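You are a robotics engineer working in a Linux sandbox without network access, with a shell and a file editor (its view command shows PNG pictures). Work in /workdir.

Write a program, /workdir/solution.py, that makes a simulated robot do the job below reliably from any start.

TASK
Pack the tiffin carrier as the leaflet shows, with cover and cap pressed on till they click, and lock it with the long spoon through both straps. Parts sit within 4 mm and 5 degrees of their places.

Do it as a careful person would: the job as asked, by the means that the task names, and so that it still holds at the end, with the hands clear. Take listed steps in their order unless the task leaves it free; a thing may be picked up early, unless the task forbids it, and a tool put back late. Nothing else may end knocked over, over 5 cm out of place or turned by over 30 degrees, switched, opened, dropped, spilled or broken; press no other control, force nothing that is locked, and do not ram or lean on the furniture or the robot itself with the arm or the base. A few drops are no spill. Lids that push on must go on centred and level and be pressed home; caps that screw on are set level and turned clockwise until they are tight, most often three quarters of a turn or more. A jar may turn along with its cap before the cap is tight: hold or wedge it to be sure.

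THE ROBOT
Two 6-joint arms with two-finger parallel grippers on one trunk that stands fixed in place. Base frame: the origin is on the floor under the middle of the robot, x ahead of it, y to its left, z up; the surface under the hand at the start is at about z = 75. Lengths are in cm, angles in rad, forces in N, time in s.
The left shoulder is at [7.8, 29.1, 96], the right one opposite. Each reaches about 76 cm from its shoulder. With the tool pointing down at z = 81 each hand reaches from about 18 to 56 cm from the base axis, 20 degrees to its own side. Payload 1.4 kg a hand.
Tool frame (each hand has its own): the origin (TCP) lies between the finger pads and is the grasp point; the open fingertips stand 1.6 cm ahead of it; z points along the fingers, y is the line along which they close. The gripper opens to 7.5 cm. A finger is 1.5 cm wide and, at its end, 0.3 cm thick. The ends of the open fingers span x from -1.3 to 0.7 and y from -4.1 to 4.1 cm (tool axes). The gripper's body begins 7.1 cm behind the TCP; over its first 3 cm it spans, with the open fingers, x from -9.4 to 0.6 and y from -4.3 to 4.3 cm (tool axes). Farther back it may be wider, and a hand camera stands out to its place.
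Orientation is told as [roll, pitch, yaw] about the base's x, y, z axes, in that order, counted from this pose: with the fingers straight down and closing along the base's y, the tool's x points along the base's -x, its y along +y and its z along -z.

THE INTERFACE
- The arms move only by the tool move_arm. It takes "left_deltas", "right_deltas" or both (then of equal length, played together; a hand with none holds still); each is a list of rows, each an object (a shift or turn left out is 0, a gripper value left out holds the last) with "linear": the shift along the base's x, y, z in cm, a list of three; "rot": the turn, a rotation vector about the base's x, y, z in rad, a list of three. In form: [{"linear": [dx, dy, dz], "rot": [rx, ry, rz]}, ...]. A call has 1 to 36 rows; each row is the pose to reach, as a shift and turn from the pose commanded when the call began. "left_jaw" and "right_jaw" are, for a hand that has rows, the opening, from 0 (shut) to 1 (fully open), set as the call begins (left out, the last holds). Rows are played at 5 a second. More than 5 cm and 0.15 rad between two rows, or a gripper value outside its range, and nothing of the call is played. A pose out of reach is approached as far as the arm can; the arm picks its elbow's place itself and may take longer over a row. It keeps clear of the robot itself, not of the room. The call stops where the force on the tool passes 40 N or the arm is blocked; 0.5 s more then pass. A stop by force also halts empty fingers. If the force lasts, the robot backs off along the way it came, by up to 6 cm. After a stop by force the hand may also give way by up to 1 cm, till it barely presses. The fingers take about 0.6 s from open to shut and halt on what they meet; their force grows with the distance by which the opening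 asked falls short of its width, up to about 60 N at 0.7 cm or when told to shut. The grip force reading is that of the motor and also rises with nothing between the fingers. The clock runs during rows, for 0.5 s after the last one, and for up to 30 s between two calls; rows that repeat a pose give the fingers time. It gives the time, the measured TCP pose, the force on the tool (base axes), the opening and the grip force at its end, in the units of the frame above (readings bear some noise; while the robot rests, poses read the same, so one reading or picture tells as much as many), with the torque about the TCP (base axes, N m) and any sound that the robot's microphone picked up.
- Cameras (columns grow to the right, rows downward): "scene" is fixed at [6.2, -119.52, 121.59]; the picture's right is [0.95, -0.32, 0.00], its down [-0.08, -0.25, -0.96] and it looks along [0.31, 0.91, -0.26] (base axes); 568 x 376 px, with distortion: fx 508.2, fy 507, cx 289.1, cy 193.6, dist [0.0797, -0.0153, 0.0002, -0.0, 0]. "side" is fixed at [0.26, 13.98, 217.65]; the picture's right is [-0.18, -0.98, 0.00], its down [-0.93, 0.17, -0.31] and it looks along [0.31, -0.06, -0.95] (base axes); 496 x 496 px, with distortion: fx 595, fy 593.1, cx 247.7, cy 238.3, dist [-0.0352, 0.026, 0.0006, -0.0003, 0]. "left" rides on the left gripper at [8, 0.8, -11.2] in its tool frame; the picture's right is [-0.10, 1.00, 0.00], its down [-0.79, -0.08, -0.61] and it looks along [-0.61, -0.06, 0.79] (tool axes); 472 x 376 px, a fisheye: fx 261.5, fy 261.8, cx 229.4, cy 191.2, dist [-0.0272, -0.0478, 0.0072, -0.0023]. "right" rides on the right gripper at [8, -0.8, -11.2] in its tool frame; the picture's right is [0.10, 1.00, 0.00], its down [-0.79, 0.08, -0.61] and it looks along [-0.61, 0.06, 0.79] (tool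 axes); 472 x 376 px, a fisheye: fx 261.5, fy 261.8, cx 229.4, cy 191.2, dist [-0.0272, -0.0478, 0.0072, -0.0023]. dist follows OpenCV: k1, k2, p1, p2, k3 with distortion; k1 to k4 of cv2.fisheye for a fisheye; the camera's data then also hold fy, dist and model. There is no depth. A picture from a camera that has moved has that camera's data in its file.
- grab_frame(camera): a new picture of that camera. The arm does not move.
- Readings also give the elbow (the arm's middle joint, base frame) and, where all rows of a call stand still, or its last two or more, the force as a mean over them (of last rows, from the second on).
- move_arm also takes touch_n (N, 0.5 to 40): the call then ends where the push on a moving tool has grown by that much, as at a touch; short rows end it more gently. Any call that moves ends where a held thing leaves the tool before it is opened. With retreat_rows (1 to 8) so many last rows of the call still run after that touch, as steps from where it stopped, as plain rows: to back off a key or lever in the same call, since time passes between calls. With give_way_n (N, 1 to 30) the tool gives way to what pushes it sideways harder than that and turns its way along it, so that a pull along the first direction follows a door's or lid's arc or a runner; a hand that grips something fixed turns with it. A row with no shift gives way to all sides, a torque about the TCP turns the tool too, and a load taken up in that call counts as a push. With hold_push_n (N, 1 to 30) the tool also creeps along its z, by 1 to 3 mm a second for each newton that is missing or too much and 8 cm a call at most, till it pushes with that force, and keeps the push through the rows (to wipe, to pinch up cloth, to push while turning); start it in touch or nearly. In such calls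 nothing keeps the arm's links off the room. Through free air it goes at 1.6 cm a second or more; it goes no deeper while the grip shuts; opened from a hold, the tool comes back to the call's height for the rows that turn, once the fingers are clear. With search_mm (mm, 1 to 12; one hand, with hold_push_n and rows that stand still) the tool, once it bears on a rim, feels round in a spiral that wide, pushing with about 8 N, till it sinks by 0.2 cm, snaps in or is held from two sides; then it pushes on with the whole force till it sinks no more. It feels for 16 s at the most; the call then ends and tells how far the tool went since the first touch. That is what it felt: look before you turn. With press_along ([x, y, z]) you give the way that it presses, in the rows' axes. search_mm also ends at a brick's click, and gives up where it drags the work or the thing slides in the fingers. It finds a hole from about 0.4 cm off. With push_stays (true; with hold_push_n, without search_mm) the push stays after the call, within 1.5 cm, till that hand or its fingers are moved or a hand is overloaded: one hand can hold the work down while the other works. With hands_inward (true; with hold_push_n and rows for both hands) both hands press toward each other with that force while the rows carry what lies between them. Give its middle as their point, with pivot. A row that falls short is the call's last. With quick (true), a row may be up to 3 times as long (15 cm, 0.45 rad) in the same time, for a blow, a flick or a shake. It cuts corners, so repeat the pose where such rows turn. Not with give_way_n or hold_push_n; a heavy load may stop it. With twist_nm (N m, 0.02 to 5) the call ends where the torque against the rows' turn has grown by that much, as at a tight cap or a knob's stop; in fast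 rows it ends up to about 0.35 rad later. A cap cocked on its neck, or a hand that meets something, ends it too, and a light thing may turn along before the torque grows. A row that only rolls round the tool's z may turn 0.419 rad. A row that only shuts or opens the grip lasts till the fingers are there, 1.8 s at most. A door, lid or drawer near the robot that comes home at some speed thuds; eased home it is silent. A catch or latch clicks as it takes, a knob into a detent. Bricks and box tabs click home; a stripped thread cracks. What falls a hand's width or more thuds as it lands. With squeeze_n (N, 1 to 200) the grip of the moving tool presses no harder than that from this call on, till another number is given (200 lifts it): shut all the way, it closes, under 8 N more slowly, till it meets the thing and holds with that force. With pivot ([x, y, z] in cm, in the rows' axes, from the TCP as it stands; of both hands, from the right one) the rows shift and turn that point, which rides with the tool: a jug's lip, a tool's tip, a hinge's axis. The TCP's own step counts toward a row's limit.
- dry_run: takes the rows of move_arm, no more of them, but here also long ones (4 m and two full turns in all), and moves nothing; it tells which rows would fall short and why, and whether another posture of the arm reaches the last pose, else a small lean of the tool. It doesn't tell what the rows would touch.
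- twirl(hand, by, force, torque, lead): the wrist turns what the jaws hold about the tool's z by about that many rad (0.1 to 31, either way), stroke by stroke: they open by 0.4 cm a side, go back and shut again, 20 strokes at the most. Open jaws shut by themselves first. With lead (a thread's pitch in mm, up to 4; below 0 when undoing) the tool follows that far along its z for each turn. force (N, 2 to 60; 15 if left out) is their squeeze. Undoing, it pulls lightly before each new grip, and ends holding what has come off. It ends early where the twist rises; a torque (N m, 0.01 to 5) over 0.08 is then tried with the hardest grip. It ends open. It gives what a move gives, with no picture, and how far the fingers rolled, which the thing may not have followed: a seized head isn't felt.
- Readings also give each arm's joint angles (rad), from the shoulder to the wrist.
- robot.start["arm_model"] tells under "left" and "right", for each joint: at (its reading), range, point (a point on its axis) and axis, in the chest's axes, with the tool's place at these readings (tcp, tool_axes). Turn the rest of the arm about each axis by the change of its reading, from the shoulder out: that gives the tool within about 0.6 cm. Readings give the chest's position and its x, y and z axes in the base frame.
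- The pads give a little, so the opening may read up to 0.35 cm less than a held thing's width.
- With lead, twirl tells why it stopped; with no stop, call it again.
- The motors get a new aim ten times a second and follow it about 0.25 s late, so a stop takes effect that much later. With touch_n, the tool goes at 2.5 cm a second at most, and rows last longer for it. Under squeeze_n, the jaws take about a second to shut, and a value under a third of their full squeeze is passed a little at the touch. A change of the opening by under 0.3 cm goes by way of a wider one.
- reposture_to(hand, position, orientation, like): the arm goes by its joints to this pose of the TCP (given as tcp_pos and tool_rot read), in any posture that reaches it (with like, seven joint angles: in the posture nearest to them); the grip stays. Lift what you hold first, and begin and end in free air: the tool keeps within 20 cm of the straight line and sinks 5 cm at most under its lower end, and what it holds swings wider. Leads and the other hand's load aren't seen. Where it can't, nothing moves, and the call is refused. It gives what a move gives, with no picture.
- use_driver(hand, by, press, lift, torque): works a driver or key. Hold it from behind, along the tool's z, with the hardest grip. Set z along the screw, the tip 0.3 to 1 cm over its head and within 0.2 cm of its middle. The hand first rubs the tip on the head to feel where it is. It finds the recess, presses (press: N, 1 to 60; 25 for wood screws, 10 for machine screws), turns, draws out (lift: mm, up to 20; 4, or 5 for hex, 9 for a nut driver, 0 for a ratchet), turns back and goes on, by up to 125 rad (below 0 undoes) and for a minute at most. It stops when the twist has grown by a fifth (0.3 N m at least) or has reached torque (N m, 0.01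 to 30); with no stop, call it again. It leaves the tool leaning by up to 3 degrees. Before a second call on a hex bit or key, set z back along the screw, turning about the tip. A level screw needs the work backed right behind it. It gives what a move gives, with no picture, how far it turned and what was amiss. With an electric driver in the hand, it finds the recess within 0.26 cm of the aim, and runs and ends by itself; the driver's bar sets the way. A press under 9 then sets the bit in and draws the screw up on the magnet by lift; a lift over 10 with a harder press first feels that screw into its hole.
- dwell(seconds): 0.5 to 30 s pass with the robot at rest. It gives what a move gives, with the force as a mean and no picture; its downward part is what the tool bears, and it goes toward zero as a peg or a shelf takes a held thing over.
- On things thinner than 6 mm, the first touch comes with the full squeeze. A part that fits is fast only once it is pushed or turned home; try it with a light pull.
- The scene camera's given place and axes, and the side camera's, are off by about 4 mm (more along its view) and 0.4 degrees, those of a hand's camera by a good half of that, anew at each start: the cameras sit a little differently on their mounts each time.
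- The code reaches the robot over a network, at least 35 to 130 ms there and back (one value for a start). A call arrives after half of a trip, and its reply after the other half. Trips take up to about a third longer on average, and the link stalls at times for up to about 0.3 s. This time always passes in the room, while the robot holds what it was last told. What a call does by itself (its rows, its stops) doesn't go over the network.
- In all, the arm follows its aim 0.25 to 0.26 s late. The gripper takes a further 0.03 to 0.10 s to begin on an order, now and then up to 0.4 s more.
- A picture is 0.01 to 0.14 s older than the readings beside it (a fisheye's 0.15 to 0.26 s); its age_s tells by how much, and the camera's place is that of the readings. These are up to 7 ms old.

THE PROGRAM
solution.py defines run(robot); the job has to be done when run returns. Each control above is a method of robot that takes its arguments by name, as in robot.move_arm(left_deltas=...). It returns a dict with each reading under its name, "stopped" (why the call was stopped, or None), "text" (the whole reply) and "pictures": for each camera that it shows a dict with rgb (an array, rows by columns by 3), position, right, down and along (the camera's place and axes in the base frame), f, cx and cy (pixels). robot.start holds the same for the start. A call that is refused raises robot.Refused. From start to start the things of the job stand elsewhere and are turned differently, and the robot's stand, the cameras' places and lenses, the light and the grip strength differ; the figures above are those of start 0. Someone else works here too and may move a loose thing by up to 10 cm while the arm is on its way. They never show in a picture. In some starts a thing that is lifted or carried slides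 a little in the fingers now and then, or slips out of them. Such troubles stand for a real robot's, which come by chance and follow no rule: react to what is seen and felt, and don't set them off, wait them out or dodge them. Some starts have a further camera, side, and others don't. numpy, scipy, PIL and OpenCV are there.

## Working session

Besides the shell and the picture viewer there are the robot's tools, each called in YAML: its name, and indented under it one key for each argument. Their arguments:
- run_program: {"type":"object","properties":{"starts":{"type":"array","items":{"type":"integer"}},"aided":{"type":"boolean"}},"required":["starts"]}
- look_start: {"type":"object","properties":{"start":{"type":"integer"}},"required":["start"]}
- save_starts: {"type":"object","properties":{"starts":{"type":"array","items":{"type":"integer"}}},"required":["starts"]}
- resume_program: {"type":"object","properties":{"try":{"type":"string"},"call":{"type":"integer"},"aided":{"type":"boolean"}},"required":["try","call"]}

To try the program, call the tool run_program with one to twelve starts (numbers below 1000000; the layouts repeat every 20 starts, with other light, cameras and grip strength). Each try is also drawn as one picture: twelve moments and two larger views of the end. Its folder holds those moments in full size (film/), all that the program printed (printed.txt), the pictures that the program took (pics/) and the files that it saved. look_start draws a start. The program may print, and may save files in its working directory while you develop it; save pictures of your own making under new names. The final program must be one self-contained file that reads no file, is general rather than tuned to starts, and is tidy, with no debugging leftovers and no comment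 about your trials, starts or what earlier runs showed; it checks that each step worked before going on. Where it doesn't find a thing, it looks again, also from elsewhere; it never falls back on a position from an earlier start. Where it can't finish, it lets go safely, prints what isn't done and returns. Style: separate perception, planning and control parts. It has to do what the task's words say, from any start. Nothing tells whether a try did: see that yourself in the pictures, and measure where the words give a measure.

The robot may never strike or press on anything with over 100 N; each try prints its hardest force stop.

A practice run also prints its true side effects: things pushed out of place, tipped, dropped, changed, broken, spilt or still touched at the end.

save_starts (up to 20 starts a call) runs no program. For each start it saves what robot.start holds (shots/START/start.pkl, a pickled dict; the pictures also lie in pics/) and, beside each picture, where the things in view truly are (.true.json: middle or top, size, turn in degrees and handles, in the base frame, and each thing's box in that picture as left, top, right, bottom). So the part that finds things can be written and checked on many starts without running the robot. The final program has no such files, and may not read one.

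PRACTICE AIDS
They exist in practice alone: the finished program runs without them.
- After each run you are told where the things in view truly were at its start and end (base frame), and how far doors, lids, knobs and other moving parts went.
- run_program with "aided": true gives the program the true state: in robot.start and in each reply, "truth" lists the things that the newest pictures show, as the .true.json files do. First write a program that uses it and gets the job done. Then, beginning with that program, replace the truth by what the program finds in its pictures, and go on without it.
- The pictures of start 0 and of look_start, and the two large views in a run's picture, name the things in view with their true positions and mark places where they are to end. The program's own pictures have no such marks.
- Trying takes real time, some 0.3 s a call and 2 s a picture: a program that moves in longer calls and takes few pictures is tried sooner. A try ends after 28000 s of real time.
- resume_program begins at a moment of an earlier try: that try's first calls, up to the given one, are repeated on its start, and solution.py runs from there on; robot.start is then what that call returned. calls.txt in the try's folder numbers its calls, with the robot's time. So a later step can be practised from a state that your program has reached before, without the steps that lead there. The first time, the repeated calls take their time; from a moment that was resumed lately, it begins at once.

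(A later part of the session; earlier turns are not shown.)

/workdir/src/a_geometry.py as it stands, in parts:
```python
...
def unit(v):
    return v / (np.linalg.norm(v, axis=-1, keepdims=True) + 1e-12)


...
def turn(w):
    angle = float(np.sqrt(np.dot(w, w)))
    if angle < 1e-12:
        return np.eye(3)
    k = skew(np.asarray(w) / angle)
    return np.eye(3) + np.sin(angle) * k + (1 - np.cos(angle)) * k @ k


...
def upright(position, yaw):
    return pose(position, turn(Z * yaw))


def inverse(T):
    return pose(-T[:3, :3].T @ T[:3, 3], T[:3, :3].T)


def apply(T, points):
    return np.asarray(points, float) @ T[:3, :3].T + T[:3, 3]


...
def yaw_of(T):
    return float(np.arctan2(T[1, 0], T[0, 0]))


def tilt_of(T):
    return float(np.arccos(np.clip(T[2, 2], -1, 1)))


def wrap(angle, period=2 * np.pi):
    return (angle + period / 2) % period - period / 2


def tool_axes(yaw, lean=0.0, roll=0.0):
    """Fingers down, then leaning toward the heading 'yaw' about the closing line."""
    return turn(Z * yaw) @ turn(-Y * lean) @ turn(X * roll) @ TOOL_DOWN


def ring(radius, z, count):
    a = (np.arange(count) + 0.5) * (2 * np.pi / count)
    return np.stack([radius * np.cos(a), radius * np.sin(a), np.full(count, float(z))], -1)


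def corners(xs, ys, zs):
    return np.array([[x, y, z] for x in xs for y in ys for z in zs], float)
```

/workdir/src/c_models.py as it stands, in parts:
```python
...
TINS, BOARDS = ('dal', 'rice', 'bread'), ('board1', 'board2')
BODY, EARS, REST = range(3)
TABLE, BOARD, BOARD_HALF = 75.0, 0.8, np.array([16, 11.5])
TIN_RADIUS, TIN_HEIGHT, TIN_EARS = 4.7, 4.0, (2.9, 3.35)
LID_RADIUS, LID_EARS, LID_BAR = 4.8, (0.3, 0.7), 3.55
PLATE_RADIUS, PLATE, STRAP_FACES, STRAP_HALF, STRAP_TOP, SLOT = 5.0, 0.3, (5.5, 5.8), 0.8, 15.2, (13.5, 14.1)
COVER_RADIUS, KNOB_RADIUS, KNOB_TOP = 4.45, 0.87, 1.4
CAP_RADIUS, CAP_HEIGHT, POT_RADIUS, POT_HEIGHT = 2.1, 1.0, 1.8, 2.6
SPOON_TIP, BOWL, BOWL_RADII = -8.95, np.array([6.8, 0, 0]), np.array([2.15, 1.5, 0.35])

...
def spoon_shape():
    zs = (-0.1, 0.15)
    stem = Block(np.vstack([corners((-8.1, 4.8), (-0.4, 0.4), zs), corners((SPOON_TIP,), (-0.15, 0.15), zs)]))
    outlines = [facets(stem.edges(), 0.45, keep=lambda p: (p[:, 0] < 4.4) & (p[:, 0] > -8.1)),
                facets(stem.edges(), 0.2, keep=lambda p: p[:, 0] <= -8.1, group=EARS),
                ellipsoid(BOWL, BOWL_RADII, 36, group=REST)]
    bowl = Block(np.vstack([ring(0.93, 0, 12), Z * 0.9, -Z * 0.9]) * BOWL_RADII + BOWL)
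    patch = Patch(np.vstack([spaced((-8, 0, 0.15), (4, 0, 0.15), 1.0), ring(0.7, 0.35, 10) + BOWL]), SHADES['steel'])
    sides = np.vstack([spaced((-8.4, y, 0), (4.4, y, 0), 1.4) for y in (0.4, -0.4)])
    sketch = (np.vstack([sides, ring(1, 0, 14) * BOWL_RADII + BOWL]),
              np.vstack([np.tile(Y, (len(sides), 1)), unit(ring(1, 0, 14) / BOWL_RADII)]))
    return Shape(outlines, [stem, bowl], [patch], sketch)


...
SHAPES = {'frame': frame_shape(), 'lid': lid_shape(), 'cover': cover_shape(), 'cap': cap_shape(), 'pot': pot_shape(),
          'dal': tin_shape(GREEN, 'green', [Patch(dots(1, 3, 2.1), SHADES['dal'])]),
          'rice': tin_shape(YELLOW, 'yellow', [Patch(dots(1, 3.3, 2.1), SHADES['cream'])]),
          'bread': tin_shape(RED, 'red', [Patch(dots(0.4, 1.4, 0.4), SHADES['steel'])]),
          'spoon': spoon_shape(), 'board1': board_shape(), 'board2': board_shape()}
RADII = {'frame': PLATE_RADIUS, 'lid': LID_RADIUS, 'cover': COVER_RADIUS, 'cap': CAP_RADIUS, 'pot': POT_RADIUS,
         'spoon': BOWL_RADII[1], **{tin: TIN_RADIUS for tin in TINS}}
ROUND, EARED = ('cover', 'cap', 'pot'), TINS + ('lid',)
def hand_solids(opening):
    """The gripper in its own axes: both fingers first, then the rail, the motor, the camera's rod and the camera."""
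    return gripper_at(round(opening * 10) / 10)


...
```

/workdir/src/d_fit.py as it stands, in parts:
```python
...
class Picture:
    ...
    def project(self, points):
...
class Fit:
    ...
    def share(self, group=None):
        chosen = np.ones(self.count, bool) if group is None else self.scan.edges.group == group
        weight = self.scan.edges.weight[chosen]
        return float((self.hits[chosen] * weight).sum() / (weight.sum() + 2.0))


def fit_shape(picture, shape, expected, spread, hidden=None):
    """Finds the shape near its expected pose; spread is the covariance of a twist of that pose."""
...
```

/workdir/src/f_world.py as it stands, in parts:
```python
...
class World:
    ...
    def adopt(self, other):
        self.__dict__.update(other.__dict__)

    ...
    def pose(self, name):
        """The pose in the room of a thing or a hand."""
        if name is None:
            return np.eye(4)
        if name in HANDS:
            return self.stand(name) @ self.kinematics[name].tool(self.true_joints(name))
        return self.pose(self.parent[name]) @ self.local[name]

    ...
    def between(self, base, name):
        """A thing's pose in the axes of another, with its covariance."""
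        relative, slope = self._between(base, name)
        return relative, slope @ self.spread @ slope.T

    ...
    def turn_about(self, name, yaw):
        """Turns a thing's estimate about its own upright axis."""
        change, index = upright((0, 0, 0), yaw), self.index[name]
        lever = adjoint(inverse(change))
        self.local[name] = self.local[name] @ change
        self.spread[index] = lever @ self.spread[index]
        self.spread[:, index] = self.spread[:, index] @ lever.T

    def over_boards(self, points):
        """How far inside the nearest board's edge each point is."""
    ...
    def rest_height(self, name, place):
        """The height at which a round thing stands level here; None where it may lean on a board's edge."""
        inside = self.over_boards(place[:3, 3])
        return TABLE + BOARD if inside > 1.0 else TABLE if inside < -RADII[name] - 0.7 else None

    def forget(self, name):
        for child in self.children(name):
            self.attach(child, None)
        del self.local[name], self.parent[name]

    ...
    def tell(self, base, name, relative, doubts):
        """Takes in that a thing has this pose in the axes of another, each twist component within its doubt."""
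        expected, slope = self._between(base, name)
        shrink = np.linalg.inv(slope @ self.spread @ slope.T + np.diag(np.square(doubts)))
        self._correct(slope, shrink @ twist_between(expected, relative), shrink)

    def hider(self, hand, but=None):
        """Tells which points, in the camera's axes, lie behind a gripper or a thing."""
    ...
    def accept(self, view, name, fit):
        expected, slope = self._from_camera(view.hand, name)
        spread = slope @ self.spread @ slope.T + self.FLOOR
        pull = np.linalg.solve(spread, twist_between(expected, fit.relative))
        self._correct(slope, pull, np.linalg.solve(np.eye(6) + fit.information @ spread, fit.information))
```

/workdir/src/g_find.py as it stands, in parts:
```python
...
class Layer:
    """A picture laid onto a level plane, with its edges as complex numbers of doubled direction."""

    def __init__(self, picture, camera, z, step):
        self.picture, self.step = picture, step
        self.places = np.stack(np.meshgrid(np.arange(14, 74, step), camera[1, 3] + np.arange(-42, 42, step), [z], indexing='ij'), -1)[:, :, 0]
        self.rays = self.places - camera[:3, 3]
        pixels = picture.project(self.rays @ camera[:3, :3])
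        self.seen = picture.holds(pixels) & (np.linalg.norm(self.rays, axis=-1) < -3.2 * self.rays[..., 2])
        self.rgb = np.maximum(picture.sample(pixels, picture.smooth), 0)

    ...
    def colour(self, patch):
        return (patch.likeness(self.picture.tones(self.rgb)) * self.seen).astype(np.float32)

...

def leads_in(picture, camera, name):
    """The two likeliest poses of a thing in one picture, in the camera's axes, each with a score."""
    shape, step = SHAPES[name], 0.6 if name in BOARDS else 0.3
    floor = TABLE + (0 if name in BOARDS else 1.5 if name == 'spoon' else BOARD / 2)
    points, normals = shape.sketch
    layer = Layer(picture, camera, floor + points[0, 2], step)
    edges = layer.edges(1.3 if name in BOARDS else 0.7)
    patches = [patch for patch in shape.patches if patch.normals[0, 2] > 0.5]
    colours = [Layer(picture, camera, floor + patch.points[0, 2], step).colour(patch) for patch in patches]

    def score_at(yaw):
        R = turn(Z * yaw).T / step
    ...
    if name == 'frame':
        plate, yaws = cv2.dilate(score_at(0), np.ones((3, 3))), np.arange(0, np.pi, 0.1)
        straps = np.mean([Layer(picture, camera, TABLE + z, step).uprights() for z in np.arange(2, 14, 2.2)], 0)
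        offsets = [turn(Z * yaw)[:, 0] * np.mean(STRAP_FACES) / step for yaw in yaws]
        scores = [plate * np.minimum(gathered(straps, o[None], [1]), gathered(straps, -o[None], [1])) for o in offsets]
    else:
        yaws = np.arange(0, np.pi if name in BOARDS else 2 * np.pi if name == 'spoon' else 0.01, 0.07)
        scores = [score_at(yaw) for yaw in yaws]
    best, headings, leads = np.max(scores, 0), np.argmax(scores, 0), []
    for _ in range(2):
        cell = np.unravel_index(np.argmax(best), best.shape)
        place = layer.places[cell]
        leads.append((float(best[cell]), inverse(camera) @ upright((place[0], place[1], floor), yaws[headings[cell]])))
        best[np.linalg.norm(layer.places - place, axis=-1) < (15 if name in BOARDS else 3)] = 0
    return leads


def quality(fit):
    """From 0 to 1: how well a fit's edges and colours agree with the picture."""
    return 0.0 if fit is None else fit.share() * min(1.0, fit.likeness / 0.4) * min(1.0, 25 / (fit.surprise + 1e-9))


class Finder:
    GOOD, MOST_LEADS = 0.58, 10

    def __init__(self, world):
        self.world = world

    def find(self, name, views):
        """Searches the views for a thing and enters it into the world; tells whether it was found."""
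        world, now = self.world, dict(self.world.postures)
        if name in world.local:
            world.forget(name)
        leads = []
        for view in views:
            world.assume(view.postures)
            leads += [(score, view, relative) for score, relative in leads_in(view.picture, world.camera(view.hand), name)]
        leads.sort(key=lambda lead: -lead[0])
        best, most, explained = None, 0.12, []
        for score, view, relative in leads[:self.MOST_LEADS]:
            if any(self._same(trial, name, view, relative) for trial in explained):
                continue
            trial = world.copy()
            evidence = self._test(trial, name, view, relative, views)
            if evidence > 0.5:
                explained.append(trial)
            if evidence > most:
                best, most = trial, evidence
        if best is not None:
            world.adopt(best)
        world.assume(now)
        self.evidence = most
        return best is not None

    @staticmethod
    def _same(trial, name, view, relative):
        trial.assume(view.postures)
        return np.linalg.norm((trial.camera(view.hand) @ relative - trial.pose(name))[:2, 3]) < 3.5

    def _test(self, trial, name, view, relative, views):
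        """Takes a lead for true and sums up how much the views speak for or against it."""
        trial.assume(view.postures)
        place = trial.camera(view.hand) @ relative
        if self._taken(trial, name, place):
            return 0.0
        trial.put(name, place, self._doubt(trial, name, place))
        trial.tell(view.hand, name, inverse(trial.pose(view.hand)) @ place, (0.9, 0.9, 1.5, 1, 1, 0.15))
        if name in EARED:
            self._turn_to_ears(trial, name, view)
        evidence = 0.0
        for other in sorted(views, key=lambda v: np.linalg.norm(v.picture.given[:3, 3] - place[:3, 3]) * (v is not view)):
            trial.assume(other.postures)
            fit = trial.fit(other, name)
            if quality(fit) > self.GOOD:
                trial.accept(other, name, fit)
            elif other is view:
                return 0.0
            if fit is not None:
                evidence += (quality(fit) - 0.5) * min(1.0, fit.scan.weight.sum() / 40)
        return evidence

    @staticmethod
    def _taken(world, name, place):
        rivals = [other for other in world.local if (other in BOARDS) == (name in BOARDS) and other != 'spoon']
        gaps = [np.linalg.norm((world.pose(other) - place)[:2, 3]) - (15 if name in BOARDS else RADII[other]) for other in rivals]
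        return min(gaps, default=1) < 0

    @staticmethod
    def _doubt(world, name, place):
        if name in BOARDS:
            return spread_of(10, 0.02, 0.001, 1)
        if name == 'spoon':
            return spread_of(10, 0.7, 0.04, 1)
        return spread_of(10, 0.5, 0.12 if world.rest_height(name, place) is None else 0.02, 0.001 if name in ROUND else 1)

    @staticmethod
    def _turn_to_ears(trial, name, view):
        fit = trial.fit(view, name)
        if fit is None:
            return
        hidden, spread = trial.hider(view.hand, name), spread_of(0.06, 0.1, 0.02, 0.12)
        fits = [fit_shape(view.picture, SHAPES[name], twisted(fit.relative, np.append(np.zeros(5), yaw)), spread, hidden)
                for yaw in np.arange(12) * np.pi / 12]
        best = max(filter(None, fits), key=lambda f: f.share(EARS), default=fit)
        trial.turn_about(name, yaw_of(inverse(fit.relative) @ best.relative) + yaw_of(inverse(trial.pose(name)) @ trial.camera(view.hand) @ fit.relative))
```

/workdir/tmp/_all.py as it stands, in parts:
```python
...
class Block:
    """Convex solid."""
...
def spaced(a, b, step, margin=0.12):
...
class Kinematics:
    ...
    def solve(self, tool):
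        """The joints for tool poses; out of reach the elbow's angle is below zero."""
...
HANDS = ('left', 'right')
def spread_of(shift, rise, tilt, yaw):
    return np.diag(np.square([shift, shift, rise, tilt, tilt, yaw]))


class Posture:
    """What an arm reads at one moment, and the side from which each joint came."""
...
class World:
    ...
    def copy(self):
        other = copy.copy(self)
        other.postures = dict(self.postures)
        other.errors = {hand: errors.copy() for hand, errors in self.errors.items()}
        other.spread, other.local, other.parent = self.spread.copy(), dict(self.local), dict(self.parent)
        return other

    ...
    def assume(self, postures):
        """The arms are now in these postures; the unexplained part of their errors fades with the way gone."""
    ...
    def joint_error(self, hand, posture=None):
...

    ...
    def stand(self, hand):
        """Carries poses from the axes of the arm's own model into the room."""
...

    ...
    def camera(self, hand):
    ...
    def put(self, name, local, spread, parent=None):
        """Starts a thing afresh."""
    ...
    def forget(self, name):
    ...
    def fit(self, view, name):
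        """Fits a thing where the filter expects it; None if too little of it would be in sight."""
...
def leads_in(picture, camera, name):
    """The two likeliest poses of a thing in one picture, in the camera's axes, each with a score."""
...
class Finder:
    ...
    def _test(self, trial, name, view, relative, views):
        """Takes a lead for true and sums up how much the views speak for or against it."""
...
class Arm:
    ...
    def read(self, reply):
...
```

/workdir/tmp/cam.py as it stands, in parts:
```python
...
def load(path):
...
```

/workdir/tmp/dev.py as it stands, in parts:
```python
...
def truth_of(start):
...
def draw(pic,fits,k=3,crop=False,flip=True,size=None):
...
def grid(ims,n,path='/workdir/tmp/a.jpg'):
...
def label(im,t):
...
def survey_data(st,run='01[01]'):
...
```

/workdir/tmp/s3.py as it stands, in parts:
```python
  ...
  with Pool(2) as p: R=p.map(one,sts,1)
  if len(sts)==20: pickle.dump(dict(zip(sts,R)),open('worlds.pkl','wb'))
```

```bash
cd /workdir/tmp && export OMP_NUM_THREADS=1 OPENBLAS_NUM_THREADS=1 && cat > s4.py <<'E'
from dev import *
Ws=pickle.load(open('worlds.pkl','rb')); ims=[]
for a in sys.argv[1:]:
    st,n=a.split(':'); st=int(st); _,views=survey_data(st); W=Ws[st]; tr=truth_of(st)
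    if n in W.local: W.forget(n)
    L=[]
    for i,v in enumerate(views):
        W.assume(v.postures); C=W.camera(v.hand)
        for sc,rel in leads_in(v.picture,C,n): T=C@rel; L.append((sc,i,(T-tr[n][0])[:2,3].round(1),round(wrap(yaw_of(T)-yaw_of(tr[n][0])),2),rel))
    L.sort(key=lambda l:-l[0]); print(a)
    for l in L[:7]:
        t=W.copy(); e=Finder(W)._test(t,n,views[l[1]],l[4],views); print('  %.2f'%l[0],*l[1:4],'ev %.2f'%e)
    W.put(n,tr[n][0],spread_of(.4,.2,.02,.03)); k=0
    for i,v in enumerate(views):
        W.assume(v.postures); f=W.fit(v,n)
        if f is not None and k<6: k+=1; ims.append(label(draw(v.picture,[f],k=4,crop=True,size=300),'%d sh %.2f li %.2f'%(i,f.share(),f.likeness)))
    ims+= [ims[0]*0]*(6-k)
grid(ims,6)
E
python3 s4.py 29:spoon 30:spoon 36:frame 37:bread 39:bread
```

```text
29:spoon
  0.62 6 [-18.4   3.8] 3.11 ev -0.02
  0.61 8 [ 5.  51.6] -0.02 ev -0.61
  0.60 4 [ 5.3 54.4] -0.02 ev 0.00
  0.60 8 [-3.7 33.9] 1.57 ev 0.04
  0.59 9 [ 5.  57.6] -0.09 ev -1.01
  0.58 9 [-30.1  57.6] 2.76 ev 0.30
  0.58 7 [-30.7  -8.5] 0.05 ev 0.01
30:spoon
  0.59 7 [-26.3  -3.9] 0.08 ev -0.16
  0.58 5 [-24.5 -13.6] -3.14 ev 0.72
  0.58 2 [ 9.4 63. ] -3.0 ev 0.00
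  0.57 4 [ 9.4 59.1] 0.01 ev 0.00
  0.57 5 [-24.5 -17.2] -3.14 ev 0.55
  0.56 3 [ 8.8 77.7] 0.01 ev 0.00
  0.56 1 [ 9.1 62.1] -3.0 ev 0.00
36:frame
  0.54 4 [ 0.2 -0. ] -0.34 ev 1.03
  0.53 2 [-0.1  0.1] -0.24 ev 3.65
  0.46 3 [0.2 0.4] -0.34 ev 3.65
  0.40 8 [ 0.5 -0.3] -0.04 ev 3.65
  0.39 7 [  3.2 -22.6] 0.76 ev 0.00
  0.36 9 [-0.4 -0.2] 0.16 ev 3.64
  0.34 5 [  3.5 -20.2] 1.56 ev 0.00
37:bread
  0.81 8 [  5.2 -58.9] -0.45 ev 0.00
  0.77 9 [  5.2 -59.1] -0.45 ev 0.00
  0.73 7 [  4.9 -58.8] -0.45 ev 0.00
  0.71 6 [  4.9 -58.2] -0.45 ev 0.00
  0.69 3 [  8.8 -41.5] -0.45 ev 0.00
  0.69 7 [ 10.  -32.4] -0.45 ev 0.00
  0.69 3 [  5.5 -59.2] -0.45 ev 0.00
39:bread
  0.74 2 [0.  0.6] 2.84 ev 0.43
  0.73 7 [  1.8 -57.2] 2.84 ev 0.00
  0.70 9 [  2.1 -57. ] 2.84 ev 0.00
  0.68 3 [ 18. -36.] 2.84 ev 0.00
  0.68 5 [  0.6 -57. ] 2.84 ev 0.00
  0.61 0 [ 17.4 -33.1] 2.84 ev 0.00
  0.61 1 [ 17.7 -33.1] 2.84 ev 0.00
```

View /workdir/tmp/a.jpg

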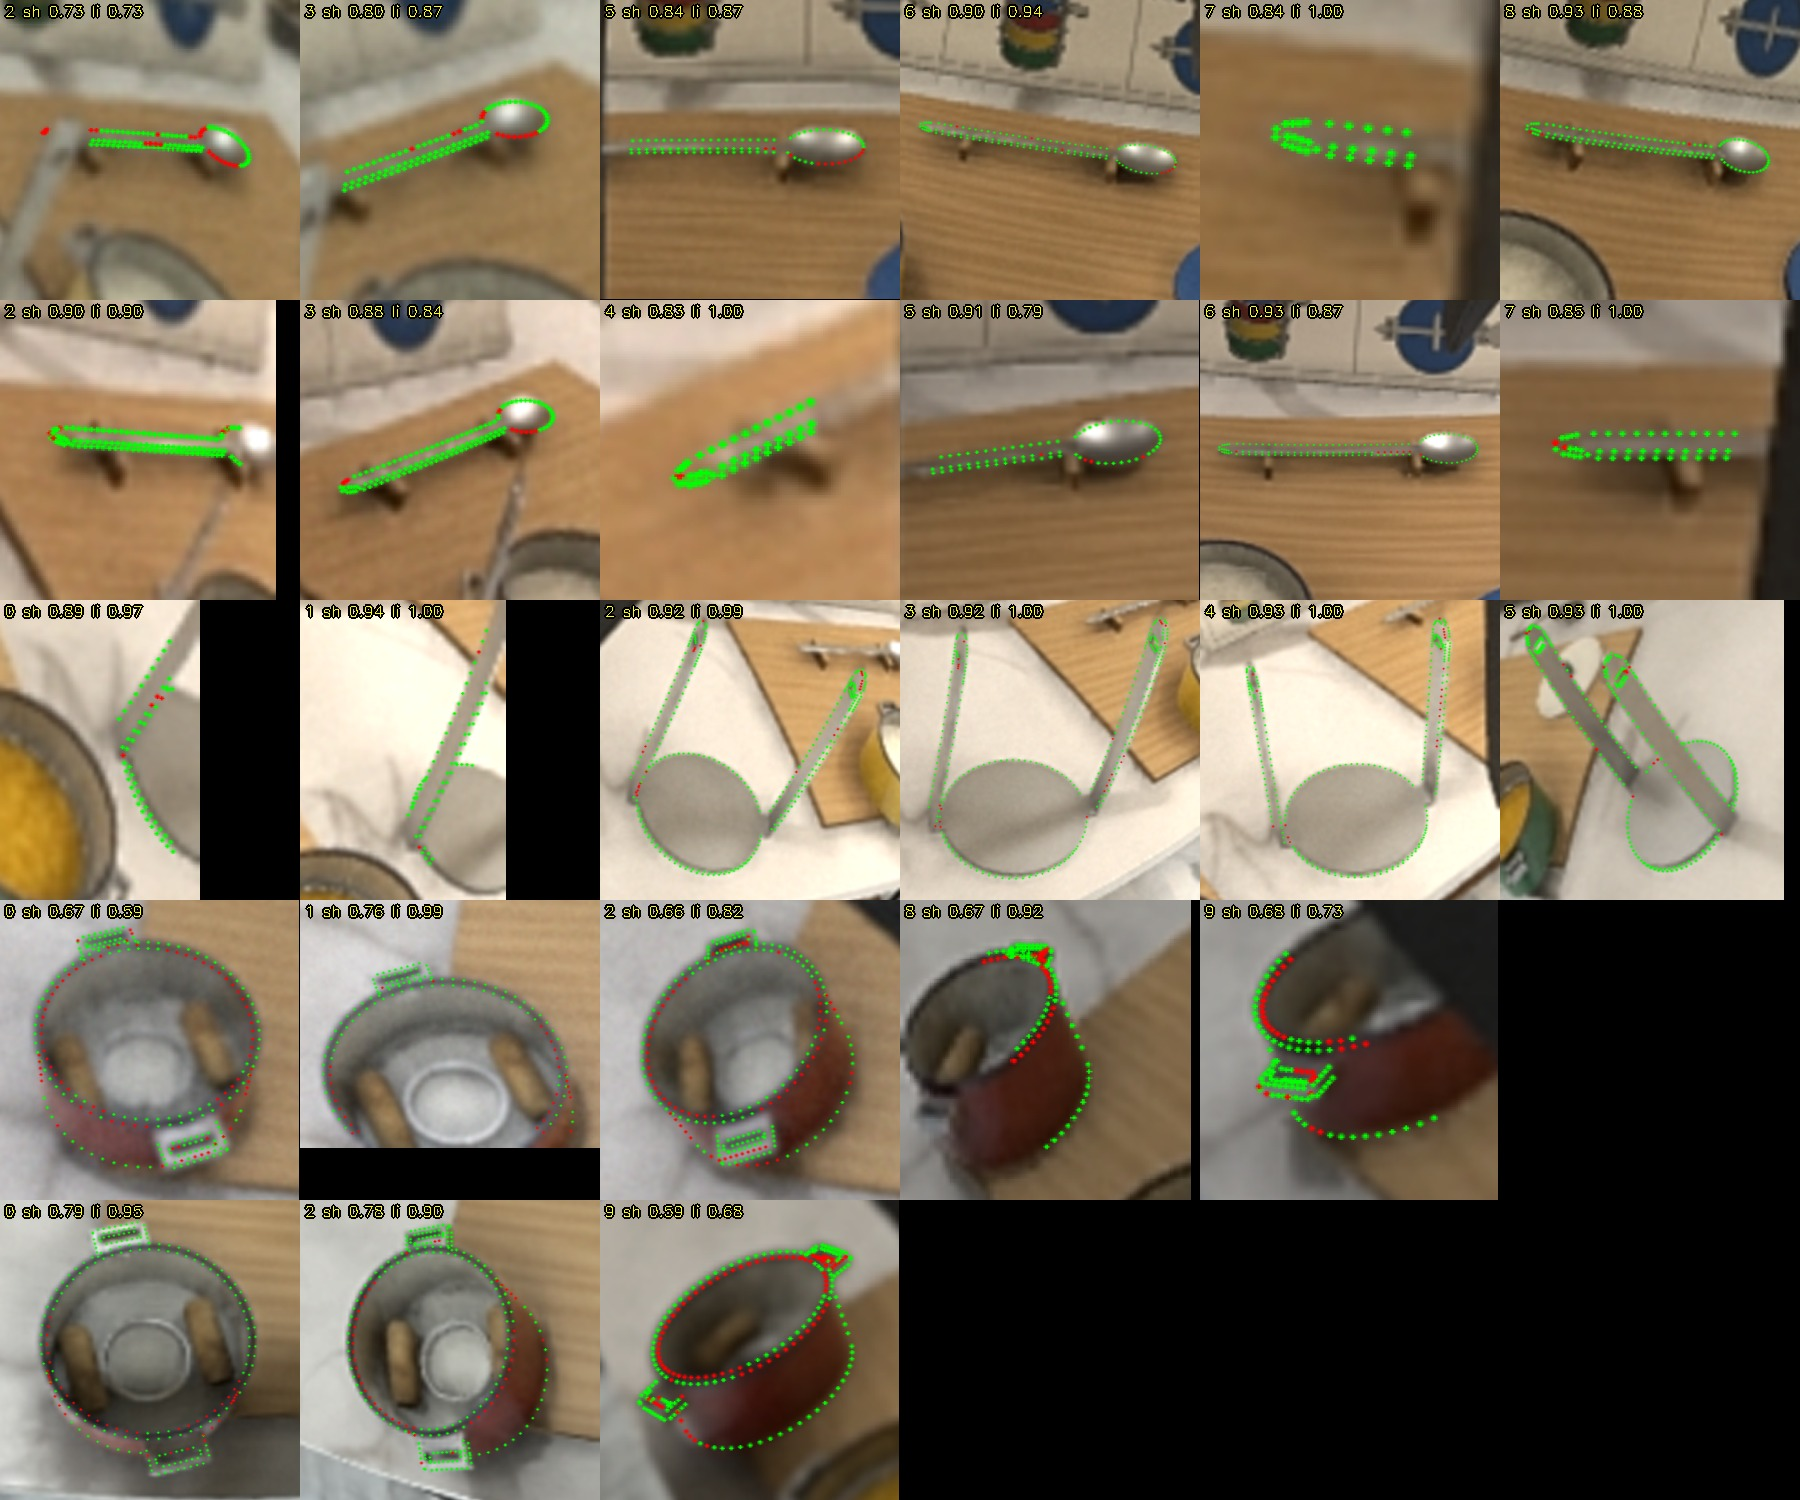

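```bash
cd /workdir && export OMP_NUM_THREADS=1 OPENBLAS_NUM_THREADS=1 && python3 - <<'E'
s=open('src/g_find.py').read()
s=s.replace('''    def __init__(self, picture, camera, z, step):''','''    def __init__(self, picture, camera, z, step, nearer=0.0):''')
s=s.replace('''        pixels = picture.project(self.rays @ camera[:3, :3])
''','''        pixels = picture.project((self.rays - nearer * unit(self.rays * (1, 1, 0))) @ camera[:3, :3])
''')
s=s.replace('''def leads_in(picture, camera, name):
    """The two likeliest poses of a thing in one picture, in the camera's axes, each with a score."""''','''def leads_in(picture, camera, name, allowed):
    """The two likeliest poses of a thing at allowed places, in the camera's axes, each with a score."""''')
s=s.replace('''    best, headings, leads = np.max(scores, 0), np.argmax(scores, 0), []
''','''    best, headings, leads = np.max(scores, 0) * allowed(layer.places), np.argmax(scores, 0), []
    if name in TINS:
        best *= 0.4 + cv2.blur(Layer(picture, camera, floor + 1.2, step, TIN_RADIUS).colour(shape.patches[-1]), (3, 3))
''')
a=s.index("class Finder")
s=s[:a]+'''class Finder:
    MOST_LEADS = 10

    def __init__(self, world):
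        self.world = world

    def find(self, name, views, near=None):
        """Searches the views for a thing, if need be only around a place; tells whether it is now in the world."""
        world, now = self.world, dict(self.world.postures)
        if name in world.local:
            world.forget(name)
        leads = []
        for view in views:
            world.assume(view.postures)
            found = leads_in(view.picture, world.camera(view.hand), name, lambda places: self._allowed(name, places, near))
            leads += [(score, view, relative) for score, relative in found if score > 0.02]
        leads.sort(key=lambda lead: -lead[0])
        best, most, explained = None, 0.15, []
        for score, view, relative in leads[:self.MOST_LEADS]:
            if sum(self._same(trial, name, view, relative) for trial in explained) >= 2:
                continue
            trial = world.copy()
            evidence = self._test(trial, name, view, relative, views)
            if evidence > 0.5:
                explained.append(trial)
            if evidence > most:
                best, most = trial, evidence
        if best is not None:
            world.adopt(best)
            world.settle(name)
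        world.assume(now)
        self.evidence = most
        return best is not None

    def _allowed(self, name, places, near):
        world = self.world
        allowed = np.ones(places.shape[:-1], bool)
        for other in world.local:
            if (other in BOARDS) == (name in BOARDS) and other != 'spoon' and world.parent[other] is None:
                allowed &= np.linalg.norm(places[..., :2] - world.pose(other)[:2, 3], axis=-1) > RADII.get(other, 15)
        if near is not None:
            return allowed & (np.linalg.norm(places[..., :2] - near[:2], axis=-1) < 20)
        return allowed & (world.over_boards(places) > 0) if name == 'spoon' else allowed

    @staticmethod
    def _same(trial, name, view, relative):
        trial.assume(view.postures)
        return np.linalg.norm((trial.camera(view.hand) @ relative - trial.pose(name))[:2, 3]) < 3.5

    def _test(self, trial, name, view, relative, views):
        """Takes a lead for true and sums up how much the views speak for or against it."""
        trial.assume(view.postures)
        place = trial.camera(view.hand) @ relative
        trial.put(name, place, self._doubt(trial, name, place))
        trial.tell(view.hand, name, inverse(trial.pose(view.hand)) @ place, (0.9, 0.9, 1.5, 1, 1, 0.15))
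        if name in EARED or name == 'frame':
            self._turn_to_ears(trial, name, view)
        evidence = 0.0
        for other in sorted(views, key=lambda v: np.linalg.norm(v.picture.given[:3, 3] - place[:3, 3]) * (v is not view)):
            trial.assume(other.postures)
            fit = trial.fit(other, name)
            if quality(fit) > GOOD:
                trial.accept(other, name, fit)
            elif other is view:
                return 0.0
            if fit is not None:
                evidence += (quality(fit) - 0.48) * min(1.0, fit.scan.weight.sum() / 40)
        return evidence

    @staticmethod
    def _doubt(world, name, place):
        if name in BOARDS:
            return spread_of(10, 0.02, 0.001, 1)
        if name == 'spoon':
            return spread_of(10, 0.6, 0.02, 1)
        return spread_of(10, 0.5, 0.2 if world.rest_height(name, place) is None else 0.02, 0.001 if name in ROUND else 1)

    @staticmethod
    def _turn_to_ears(trial, name, view):
        fit = trial.fit(view, name)
        if fit is None:
            return
        hidden, spread = trial.hider(view.hand, name), spread_of(0.1, 0.1, 0.015, 0.12)
        fits = [fit_shape(view.picture, SHAPES[name], fit.relative @ upright((0, 0, 0), yaw), spread, hidden)
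                for yaw in np.arange(12) * np.pi / 12]
        best = max(filter(None, fits), key=lambda f: f.share() + f.share(EARS), default=fit)
        trial.turn_about(name, yaw_of(inverse(trial.pose(name)) @ trial.camera(view.hand) @ best.relative))
'''
s=s.replace('''def quality(fit):''','''GOOD = 0.55


def quality(fit):''')
open('src/g_find.py','w').write(s)
s=open('src/f_world.py').read()
s=s.replace('''    def forget(self''','''    def settle(self, name):
        """Takes in that a thing stands level on the table or a board, unless it plainly does not."""
        place, spread = self.between(None, name)
        height = TABLE + SPOON_REST if name == 'spoon' else TABLE if name in BOARDS else self.rest_height(name, place)
        if height is None and name == 'frame':
            height = TABLE
        if height is not None and abs(height - place[2, 3]) < 0.1 + 3 * np.sqrt(spread[2, 2]) and tilt_of(place) < 0.15:
            self.tell(None, name, upright((*place[:2, 3], height), yaw_of(place)), (9, 9, 0.03, 0.003, 0.003, 9))

    def forget(self''')
open('src/f_world.py','w').write(s)
s=open('src/c_models.py').read()
s=s.replace("SPOON_TIP, BOWL, BOWL_RADII = -8.95,","SPOON_REST, SPOON_TIP, BOWL, BOWL_RADII = 1.9, -8.95,")
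open('src/c_models.py','w').write(s)
E
cd tmp; python3 - <<'E'
import pickle,numpy as np
cal=pickle.load(open('cal.pkl','rb')); print(np.round([c[1]['spoon'][2,3] for c in cal.values()],2))
E
time python3 s3.py | grep -E "BAD|MISS|^3[679]"
```

```text
[77.05 77.05 77.1  77.05 77.   77.07 77.02 77.04 77.07 77.07 77.07 77.03
 77.06 77.03 77.06 77.04 77.06 77.12 77.06 77.05]
    BAD pot [ 0.46 -0.15 -0.07] yaw 0.00 tilt 4/0
    BAD spoon [ 0.79  0.38 -0.44] yaw -0.03 tilt 2/0
    BAD cap [ 0.14  0.12 -0.22] yaw 0.00 tilt 9/17
    BAD cap [ 0.36  0.1  -0.03] yaw 0.00 tilt 9/13
    BAD spoon [ 0.68  0.45 -0.53] yaw -0.01 tilt 1/0
36 boa 2.8 boa 2.8 lid 2.1 cap 2.0 dal 2.6 ric 2.7 bre 2.2 cov 3.8 pot 1.7 fra 3.8 spo 2.9 20s
37 boa 3.1 boa 1.9 lid 2.8 cap 3.0 dal 2.1 ric 2.8 bre 1.0 cov 3.6 pot 2.4 fra 4.2 spo 3.6 21s
39 boa 3.0 boa 2.3 lid 2.4 cap 1.6 dal 1.6 ric 1.5 bre 0.5 cov 3.5 pot 2.2 fra 3.6 spo 2.8 28s
    BAD cap [ 0.06  0.02 -0.2 ] yaw 0.00 tilt 4/0
    BAD spoon [ 0.8   0.33 -0.52] yaw -0.01 tilt 1/0
real	4m9.159s
user	7m56.493s
sys	0m3.543s
```

```bash
cd /workdir && export OMP_NUM_THREADS=1 OPENBLAS_NUM_THREADS=1 && python3 - <<'E'
s=open('src/c_models.py').read()
s=s.replace("SPOON_REST, SPOON_TIP, BOWL, BOWL_RADII = 1.9, -8.95, np.array([6.8, 0, 0])","SPOON_REST, SPOON_TIP, BOWL, BOWL_RADII = 2.12, -8.95, np.array([6.8, 0, -0.15])").replace("zs = (-0.1, 0.15)","zs = (-0.125, 0.125)")
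open('src/c_models.py','w').write(s)
s=open('src/g_find.py').read()
s=s.replace("1.5 if name == 'spoon'","SPOON_REST if name == 'spoon'")
s=s.replace("return spread_of(10, 0.6, 0.02, 1)","return spread_of(10, 0.05, 0.005, 1)")
open('src/g_find.py','w').write(s)
E
cat > src/h_grips.py <<'E'


# ======================================================================================
# Planning 1: where the parts belong, how they can be gripped, and what room they take.
# ======================================================================================

ORDER = ('dal', 'cover', 'rice', 'bread', 'pot', 'cap', 'lid', 'spoon')
SEATS = {'dal': ('frame', (0, 0, PLATE)), 'cover': ('dal', (0, 0, 2.3)), 'rice': ('frame', (0, 0, PLATE + TIN_HEIGHT)),
         'bread': ('frame', (0, 0, PLATE + 2 * TIN_HEIGHT)), 'pot': ('bread', (0, 0, 0.2)), 'cap': ('pot', (0, 0, 1.9)),
         'lid': ('frame', (0, 0, PLATE + 3 * TIN_HEIGHT)), 'spoon': ('frame', (1.5, 0, sum(SLOT) / 2))}
WIDTHS = {'frame': 0.3, 'cover': 2 * KNOB_RADIUS, 'cap': 2 * CAP_RADIUS, 'pot': 2 * POT_RADIUS, 'lid': 0.64,
          'spoon': 2 * BOWL_RADII[1], **{tin: 0.3 for tin in TINS}}
MASSES = {'frame': 0.15, 'cover': 0.02, 'cap': 0.01, 'pot': 0.03, 'lid': 0.08, 'spoon': 0.03, **{tin: 0.2 for tin in TINS}}
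GRIP_SPARE, RELEASE_SPARE = 2.0, 1.0


def grip_at(point, heading, lean, tip, roll=0.0):
    """The tool's pose with its pads on a point and its fingertips at a height."""
    R = tool_axes(heading, lean, roll)
    height = tip + 1.6 * np.cos(lean) + 0.7 * abs(np.sin(lean)) + 2 * abs(np.sin(roll))
    return pose(point + R[:, 2] * (height - point[2]) / R[2, 2], R)


@functools.lru_cache(None)
def grips_of(name):
    """Tool poses in the thing's axes, and a cost for how much less sure each grip is."""
    leans, sides, grips = (0.0, 0.15, 0.3, 0.45, 0.6, 0.75), (np.pi / 2, -np.pi / 2), []
    if name in TINS:
        for side, off, way, lean in itertools.product(sides, (-0.35, -0.17, 0, 0.17, 0.35), sides, leans):
            wall = turn(Z * (side + off)) @ (4.62, 0, 3.3)
            grips.append((grip_at(wall, side + off + way, lean, 2.5), abs(off) + 3 * (lean - 0.3) ** 2))
    elif name in ROUND:
        height, tips = {'cover': (0.9, (0.4,)), 'cap': (0.6, (0.22, 0.4)), 'pot': (1.9, (1.2, 1.6))}[name]
        for heading, lean, tip in itertools.product(np.arange(24) * np.pi / 12, leans, tips):
            grips.append((grip_at(Z * height, heading, lean, tip), 4 * (lean - 0.2) ** 2 + 3 * (tip - tips[0])))
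    elif name == 'lid':
        grips = [(grip_at(Z * LID_BAR, way, lean, 2.2), 3 * (lean - 0.2) ** 2) for way in sides for lean in leans]
    elif name == 'frame':
        for x, way, lean in itertools.product((1, -1), sides, leans + (0.9,)):
            grips.append((grip_at(np.array([x * np.mean(STRAP_FACES), 0, 12.8]), way, lean, 11.6), 3 * (lean - 0.3) ** 2))
    else:
        for off, lean, roll, tip in itertools.product((0, 0.3, -0.3, 0.55, -0.55), leans[2:], (0, 0.15, -0.15), (-1.0, -0.4)):
            grips.append((grip_at(BOWL, np.pi + off, lean, tip, roll), 3 * abs(off) + 3 * (lean - 0.45) ** 2 + 6 * abs(roll) + 2 * (tip + 1)))
    return np.array([grip for grip, _ in grips]), np.array([cost for _, cost in grips])


@functools.lru_cache(None)
def cloud_of(name):
    """Points on those parts of a thing that a hand could run into."""
    if name == 'frame':
        heights = np.linspace(0.6, STRAP_TOP, 19)
        return np.vstack([corners((5.65, -5.65), (-0.8, 0.8), heights), ring(PLATE_RADIUS, PLATE, 16)])
    if name == 'spoon':
        return np.vstack([spaced((SPOON_TIP, 0, 0.1), (5, 0, 0.1), 0.8), ring(1, 0, 10) * BOWL_RADII + BOWL])
    if name == 'lid':
        return np.vstack([ring(LID_RADIUS, 0.5, 24), corners((6.2, -6.2), (-1.2, 1.2), (0.7,)),
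                          corners((0,), np.linspace(-2.3, 2.3, 6), (2.4, LID_BAR + 0.3))])
    if name in TINS:
        return np.vstack([ring(TIN_RADIUS, TIN_HEIGHT, 32), ring(TIN_RADIUS, 1.5, 16), corners((6.2, -6.2), (-1.2, 1.2), TIN_EARS[1:])])
    if name == 'cover':
        return np.vstack([ring(COVER_RADIUS, 0.2, 24), ring(KNOB_RADIUS, KNOB_TOP, 6)])
    return np.vstack([ring(RADII[name], POT_HEIGHT if name == 'pot' else CAP_HEIGHT, 12), ring(RADII[name], 0.3, 6)])


@functools.lru_cache(None)
def bulk_of(name):
    """A convex solid around a thing."""
    points = cloud_of(name)
    outline = points[ConvexHull(points[:, :2]).vertices][::2 if name != 'spoon' else 1]
    ends = points[np.abs(points[:, 0]) > 5.5]
    zs = (-0.5, 0.3) if name == 'spoon' else (0, points[:, 2].max())
    return Block(np.vstack([np.vstack([outline, ends]) * (1, 1, 0) + Z * z for z in zs]))


def seat_poses(name):
    """The equally good poses of a part in the axes of what it sits on."""
    yaws = np.arange(24) * np.pi / 12 if name in ROUND else (0, np.pi)
    return np.array([upright((0, 0, 0), yaw) @ pose(SEATS[name][1]) for yaw in yaws])


def run_up(name):
    """The straight way by which a part comes to its seat, from its start to the seat, in the part's axes."""
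    if name == 'spoon':
        return X * (STRAP_FACES[1] - SPOON_TIP - SEATS[name][1][0] + 2.0)
    height, base = 0.0, name
    while base != 'frame':
        base, height = SEATS[base][0], height + SEATS[base][1][2]
    return Z * (STRAP_TOP + 1.2 - height)
E
cat > src/i_plan.py <<'E'


# ======================================================================================
# Planning 2: choosing hands, grips, free spots and routes.
# ======================================================================================

def gaps(solids, places, points):
    """For each place of a set of convex solids, about how far the nearest of some points is."""
    centre = places[:, :3, 3].mean(0)
    points = points[np.linalg.norm(points - centre, axis=1) < 24 + np.linalg.norm(places[:, :3, 3] - centre, axis=1).max()]
    if not len(points):
        return np.full(len(places), np.inf)
    local = ((points - places[:, None, :3, 3]) @ places[:, :3, :3]).astype(np.float32).transpose(2, 0, 1)
    nearest = [functools.reduce(np.maximum, (a * local[0] + b * local[1] + c * local[2] + d for a, b, c, d in solid.planes.astype(np.float32)))
               for solid in solids]
    return np.min(nearest, (0, 2))


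def vertices(solids, places):
    points = np.vstack([solid.points[solid.hull.vertices] for solid in solids])
    return points @ places[:, :3, :3].transpose(0, 2, 1) + places[:, None, :3, 3]


def tightness(gap, least, comfortable):
    """No cost where there is comfortable room, 3 at the least room, endless below that."""
    return np.where(gap > least, 3 * np.square(np.clip((comfortable - gap) / (comfortable - least), 0, 1)), np.inf)


class Transfer:
    def __init__(self, name, hand, grip, goal, cost):
        self.name, self.hand, self.grip, self.goal, self.cost = name, hand, grip, goal, cost


class Planner:
    HOVER = 6.0
    WRIST = Block(corners((-13.2, -1.5), (-3.7, 3.7), (-24, -14)))

    def __init__(self, world):
        self.world = world

    def joints(self, hand, tools):
        """The true joint angles for tool poses in the room."""
        return self.world.kinematics[hand].solve(inverse(self.world.stand(hand)) @ tools)

    def room(self, hand, tools):
        return self.world.kinematics[hand].room(self.joints(hand, tools) - self.world.joint_error(hand))

    def strain(self, hand, tools):
        return tightness(self.room(hand, tools), 0.06, 0.35)

    def obstacles(self, but=()):
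        world = self.world
        clouds = [apply(world.pose(name), cloud_of(name)) for name in world.local
                  if name not in BOARDS and name not in but and world.parent[name] not in HANDS]
        return np.vstack(clouds + [np.zeros((0, 3))])

    def floor_gap(self, points):
        return (points[..., 2] - TABLE - BOARD * (self.world.over_boards(points) > -0.25)).min(-1)

    def far_edge(self, y):
        """Beyond the boards stand other things, which are not mapped."""
        ends = np.array([apply(self.world.pose(board), SHAPES[board].solids[0].points) for board in BOARDS])
        order = np.argsort(ends[:, :, 1].mean(1))
        return np.interp(y, ends[order, :, 1].mean(1), ends[order, :, 0].max(1))

    def trespass(self, points):
        beyond = points[..., 0] - self.far_edge(points[..., 1]) - 1 - 0.4 * np.maximum(points[..., 2] - TABLE - 10, 0)
        return 0.15 * np.square(np.maximum(beyond, 0)).max(-1)

    def crowding(self, tools, opening, points):
        solids = hand_solids(opening)
        body = vertices(solids[4:], tools)
        return (tightness(gaps(solids, tools, points), 0.2, 1.8) + tightness(self.floor_gap(body), 0.8, 3) + self.trespass(body)
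                + tightness(self.floor_gap(vertices(solids[:4], tools)), 0.08, 0.15))

    def effort(self, name, places, way, spare, points=None):
        """The cost, by hand, place and grip, of holding a thing anywhere on a straight way from these places."""
        tools = places[:, None] @ grips_of(name)[0]
        ways = np.broadcast_to(way, (len(places), 3))[:, None] + 0 * tools[..., :3, 3]
        _, first, back = np.unique(np.round(tools.reshape(-1, 16), 2) + 0.0, axis=0, return_index=True, return_inverse=True)
        shape, tools, ways = tools.shape[:2], tools.reshape(-1, 4, 4)[first], ways.reshape(-1, 3)[first]

        def at(share, chosen=slice(None)):
            moved = tools[chosen].copy()
            moved[:, :3, 3] += share * ways[chosen]
            return moved
        costs = np.array([np.maximum(self.strain(hand, at(0)), self.strain(hand, at(1))) for hand in HANDS])
        useful = np.isfinite(costs).any(0)
        if points is not None and useful.any():
            shares = np.linspace(0, 1, int(np.linalg.norm(ways[0]) / 2.5) + 2)
            costs[:, useful] += np.max([self.crowding(at(share, useful), WIDTHS[name] + spare, points) for share in shares], 0)
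        return costs[:, back.ravel()].reshape((2,) + shape)

    def picking(self, name, places, points):
        return self.effort(name, places, Z * (1.0 if name == 'frame' else self.HOVER), GRIP_SPARE, points) + grips_of(name)[1]

    def seating(self, name, base, points):
        seats = base @ seat_poses(name)
        return seats, self.effort(name, seats, seats[:, :3, :3] @ run_up(name), RELEASE_SPARE, points)

    @staticmethod
    def _best(name, costs, goals):
        hand, goal, grip = np.unravel_index(np.argmin(costs), costs.shape)
        cost = float(costs[hand, goal, grip])
        return Transfer(name, HANDS[hand], grips_of(name)[0][grip], goals[goal], cost) if np.isfinite(cost) else None

    def to_seat(self, name):
        """The best way to take a part straight to its seat, or None."""
        points = self.obstacles(but=[name])
        seats, costs = self.seating(name, self.world.pose(SEATS[name][0]), points)
        return self._best(name, costs + self.picking(name, self.world.pose(name)[None], points), seats)

    def to_any(self, name, goals, extra):
        """The best way to put a thing down at one of some goals, each with a cost of its own."""
        points = self.obstacles(but=[name])
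        costs = self.picking(name, self.world.pose(name)[None], points) + extra[:, None]
        rough = (costs + self.effort(name, goals, Z * 3.0, RELEASE_SPARE)).min((0, 2))
        chosen = np.argsort(rough)[:12]
        return self._best(name, costs[:, chosen] + self.effort(name, goals[chosen], Z * 3.0, RELEASE_SPARE, points), goals[chosen])

    def spots(self, name, step, but=()):
        """Level places on the table or a board, each with its distance from the nearest other thing."""
        world = self.world
        boards = np.vstack([apply(world.pose(board), SHAPES[board].solids[0].points) for board in BOARDS])
        low, high = boards.min(0), boards.max(0)
        places = corners(np.arange(low[0] + 2.5, high[0], step), np.arange(low[1] + 4, high[1] - 4, step), (TABLE,))
        inside, radius = world.over_boards(places), RADII[name] + 0.8
        places[:, 2] += BOARD * (inside > 0)
        places = places[(np.abs(inside) > radius) & (places[:, 0] < self.far_edge(places[:, 1]) - radius - 1)]
        others = self.obstacles(but=[name, *but])
        return places, np.linalg.norm(places[:, None, :2] - others[:, :2], axis=-1).min(1) - RADII[name]

    def station_costs(self, stations):
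        """For poses of the frame: how hard it is to bring every part there."""
        world, total = self.world, np.zeros(len(stations))
        loose = [name for name in ORDER if world.parent.get(name, 'frame') is None]
        middle = upright((36, 0, TABLE), np.pi / 2)
        for name in loose:
            lift = pose(Z * (STRAP_TOP + 1.2 - run_up(name)[2] - SEATS[name][1][2])) if name != 'spoon' else np.eye(4)
            seats = lift @ seat_poses(name)[::3 if name in ROUND else 1]
            ways = seats[:, :3, :3] @ run_up(name)
            tools = (middle @ seats)[:, None] @ grips_of(name)[0]
            fitting = self.crowding(tools.reshape(-1, 4, 4), WIDTHS[name] + RELEASE_SPARE, apply(middle, cloud_of('frame'))).reshape(tools.shape[:2])
            picking = self.picking(name, world.pose(name)[None], self.obstacles(but=[name, 'frame']))
            fixed = picking + fitting
            relayed = grips_of(name)[1] + fitting + 5
            options = np.minimum(fixed, relayed)
            for h, hand in enumerate(HANDS):
                best = np.argsort(options[h].ravel())[:150]
                seat, grip = np.unravel_index(best, options[h].shape)
                tools = stations[:, None] @ (seats[seat] @ grips_of(name)[0][grip])
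                lifted = tools.copy()
                lifted[..., :3, 3] += ways[seat] @ stations[:, :3, :3].transpose(0, 2, 1)
                cost = (options[h].ravel()[best] + np.maximum(self.strain(hand, tools), self.strain(hand, lifted))).min(1)
                easiest = cost if h == 0 else np.minimum(easiest, cost)
            total += np.minimum(easiest, 30)
        return total
E
cd tmp; cat > q1.py <<'E'
from dev import *
Ws=pickle.load(open('worlds.pkl','rb'))
for st in range(20,40):
    W=Ws[st]; W.assume({h:Posture(W.kinematics[h].solve(pose((24,s*46,103),tool_axes(s*.2,.12))),np.zeros(6),7.5) for h,s in (('left',1),('right',-1))})
    T=W.local['spoon']; W.local['spoon']=upright((*T[:2,3],77.12),yaw_of(T))
    P=Planner(W); t=time.time()
    pl,free=P.spots('frame',2.0,but=ORDER); k=(pl[:,2]<75.1); pl=pl[k]
    pl2,fr=P.spots('frame',2.0); fr=fr[k]
    yaws=np.pi/2+np.array([0,.4,-.4,.8,-.8,1.2,-1.2,1.57])
    S=np.array([upright(p,y) for p in pl for y in yaws]+[W.pose('frame')]); c=P.station_costs(S); cur=c[-1]; c=c[:-1].reshape(len(pl),-1)
    i,j=np.unravel_index(c.argmin(),c.shape); c2=c+np.where(fr>3,0,99)[:,None]; i2,j2=np.unravel_index(c2.argmin(),c.shape)
    print(st,'now %.1f'%cur,'best',pl[i,:2].round(),'%.1f'%yaws[j],'%.1f'%c[i,j],'free %.1f'%fr[i],c[i].round(1),'| free',pl[i2,:2].round(),'%.1f %.1f'%(yaws[j2],c2[i2,j2]),'%.1fs'%(time.time()-t))
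E
python3 q1.py
```

```text
Traceback (most recent call last):
  File "/workdir/tmp/q1.py", line 7, in <module>
    pl,free=P.spots('frame',2.0,but=ORDER); k=(pl[:,2]<75.1); pl=pl[k]
            ~~~~~~~^^^^^^^^^^^^^^^^^^^^^^^
  File "/workdir/tmp/_all.py", line 1382, in spots
    return places, np.linalg.norm(places[:, None, :2] - others[:, :2], axis=-1).min(1) - RADII[name]
                   ~~~~~~~~~~~~~~~~~~~~~~~~~~~~~~~~~~~~~~~~~~~~~~~~~~~~~~~~~~~~~~~~^^^
ValueError: zero-size array to reduction operation minimum which has no identity
```

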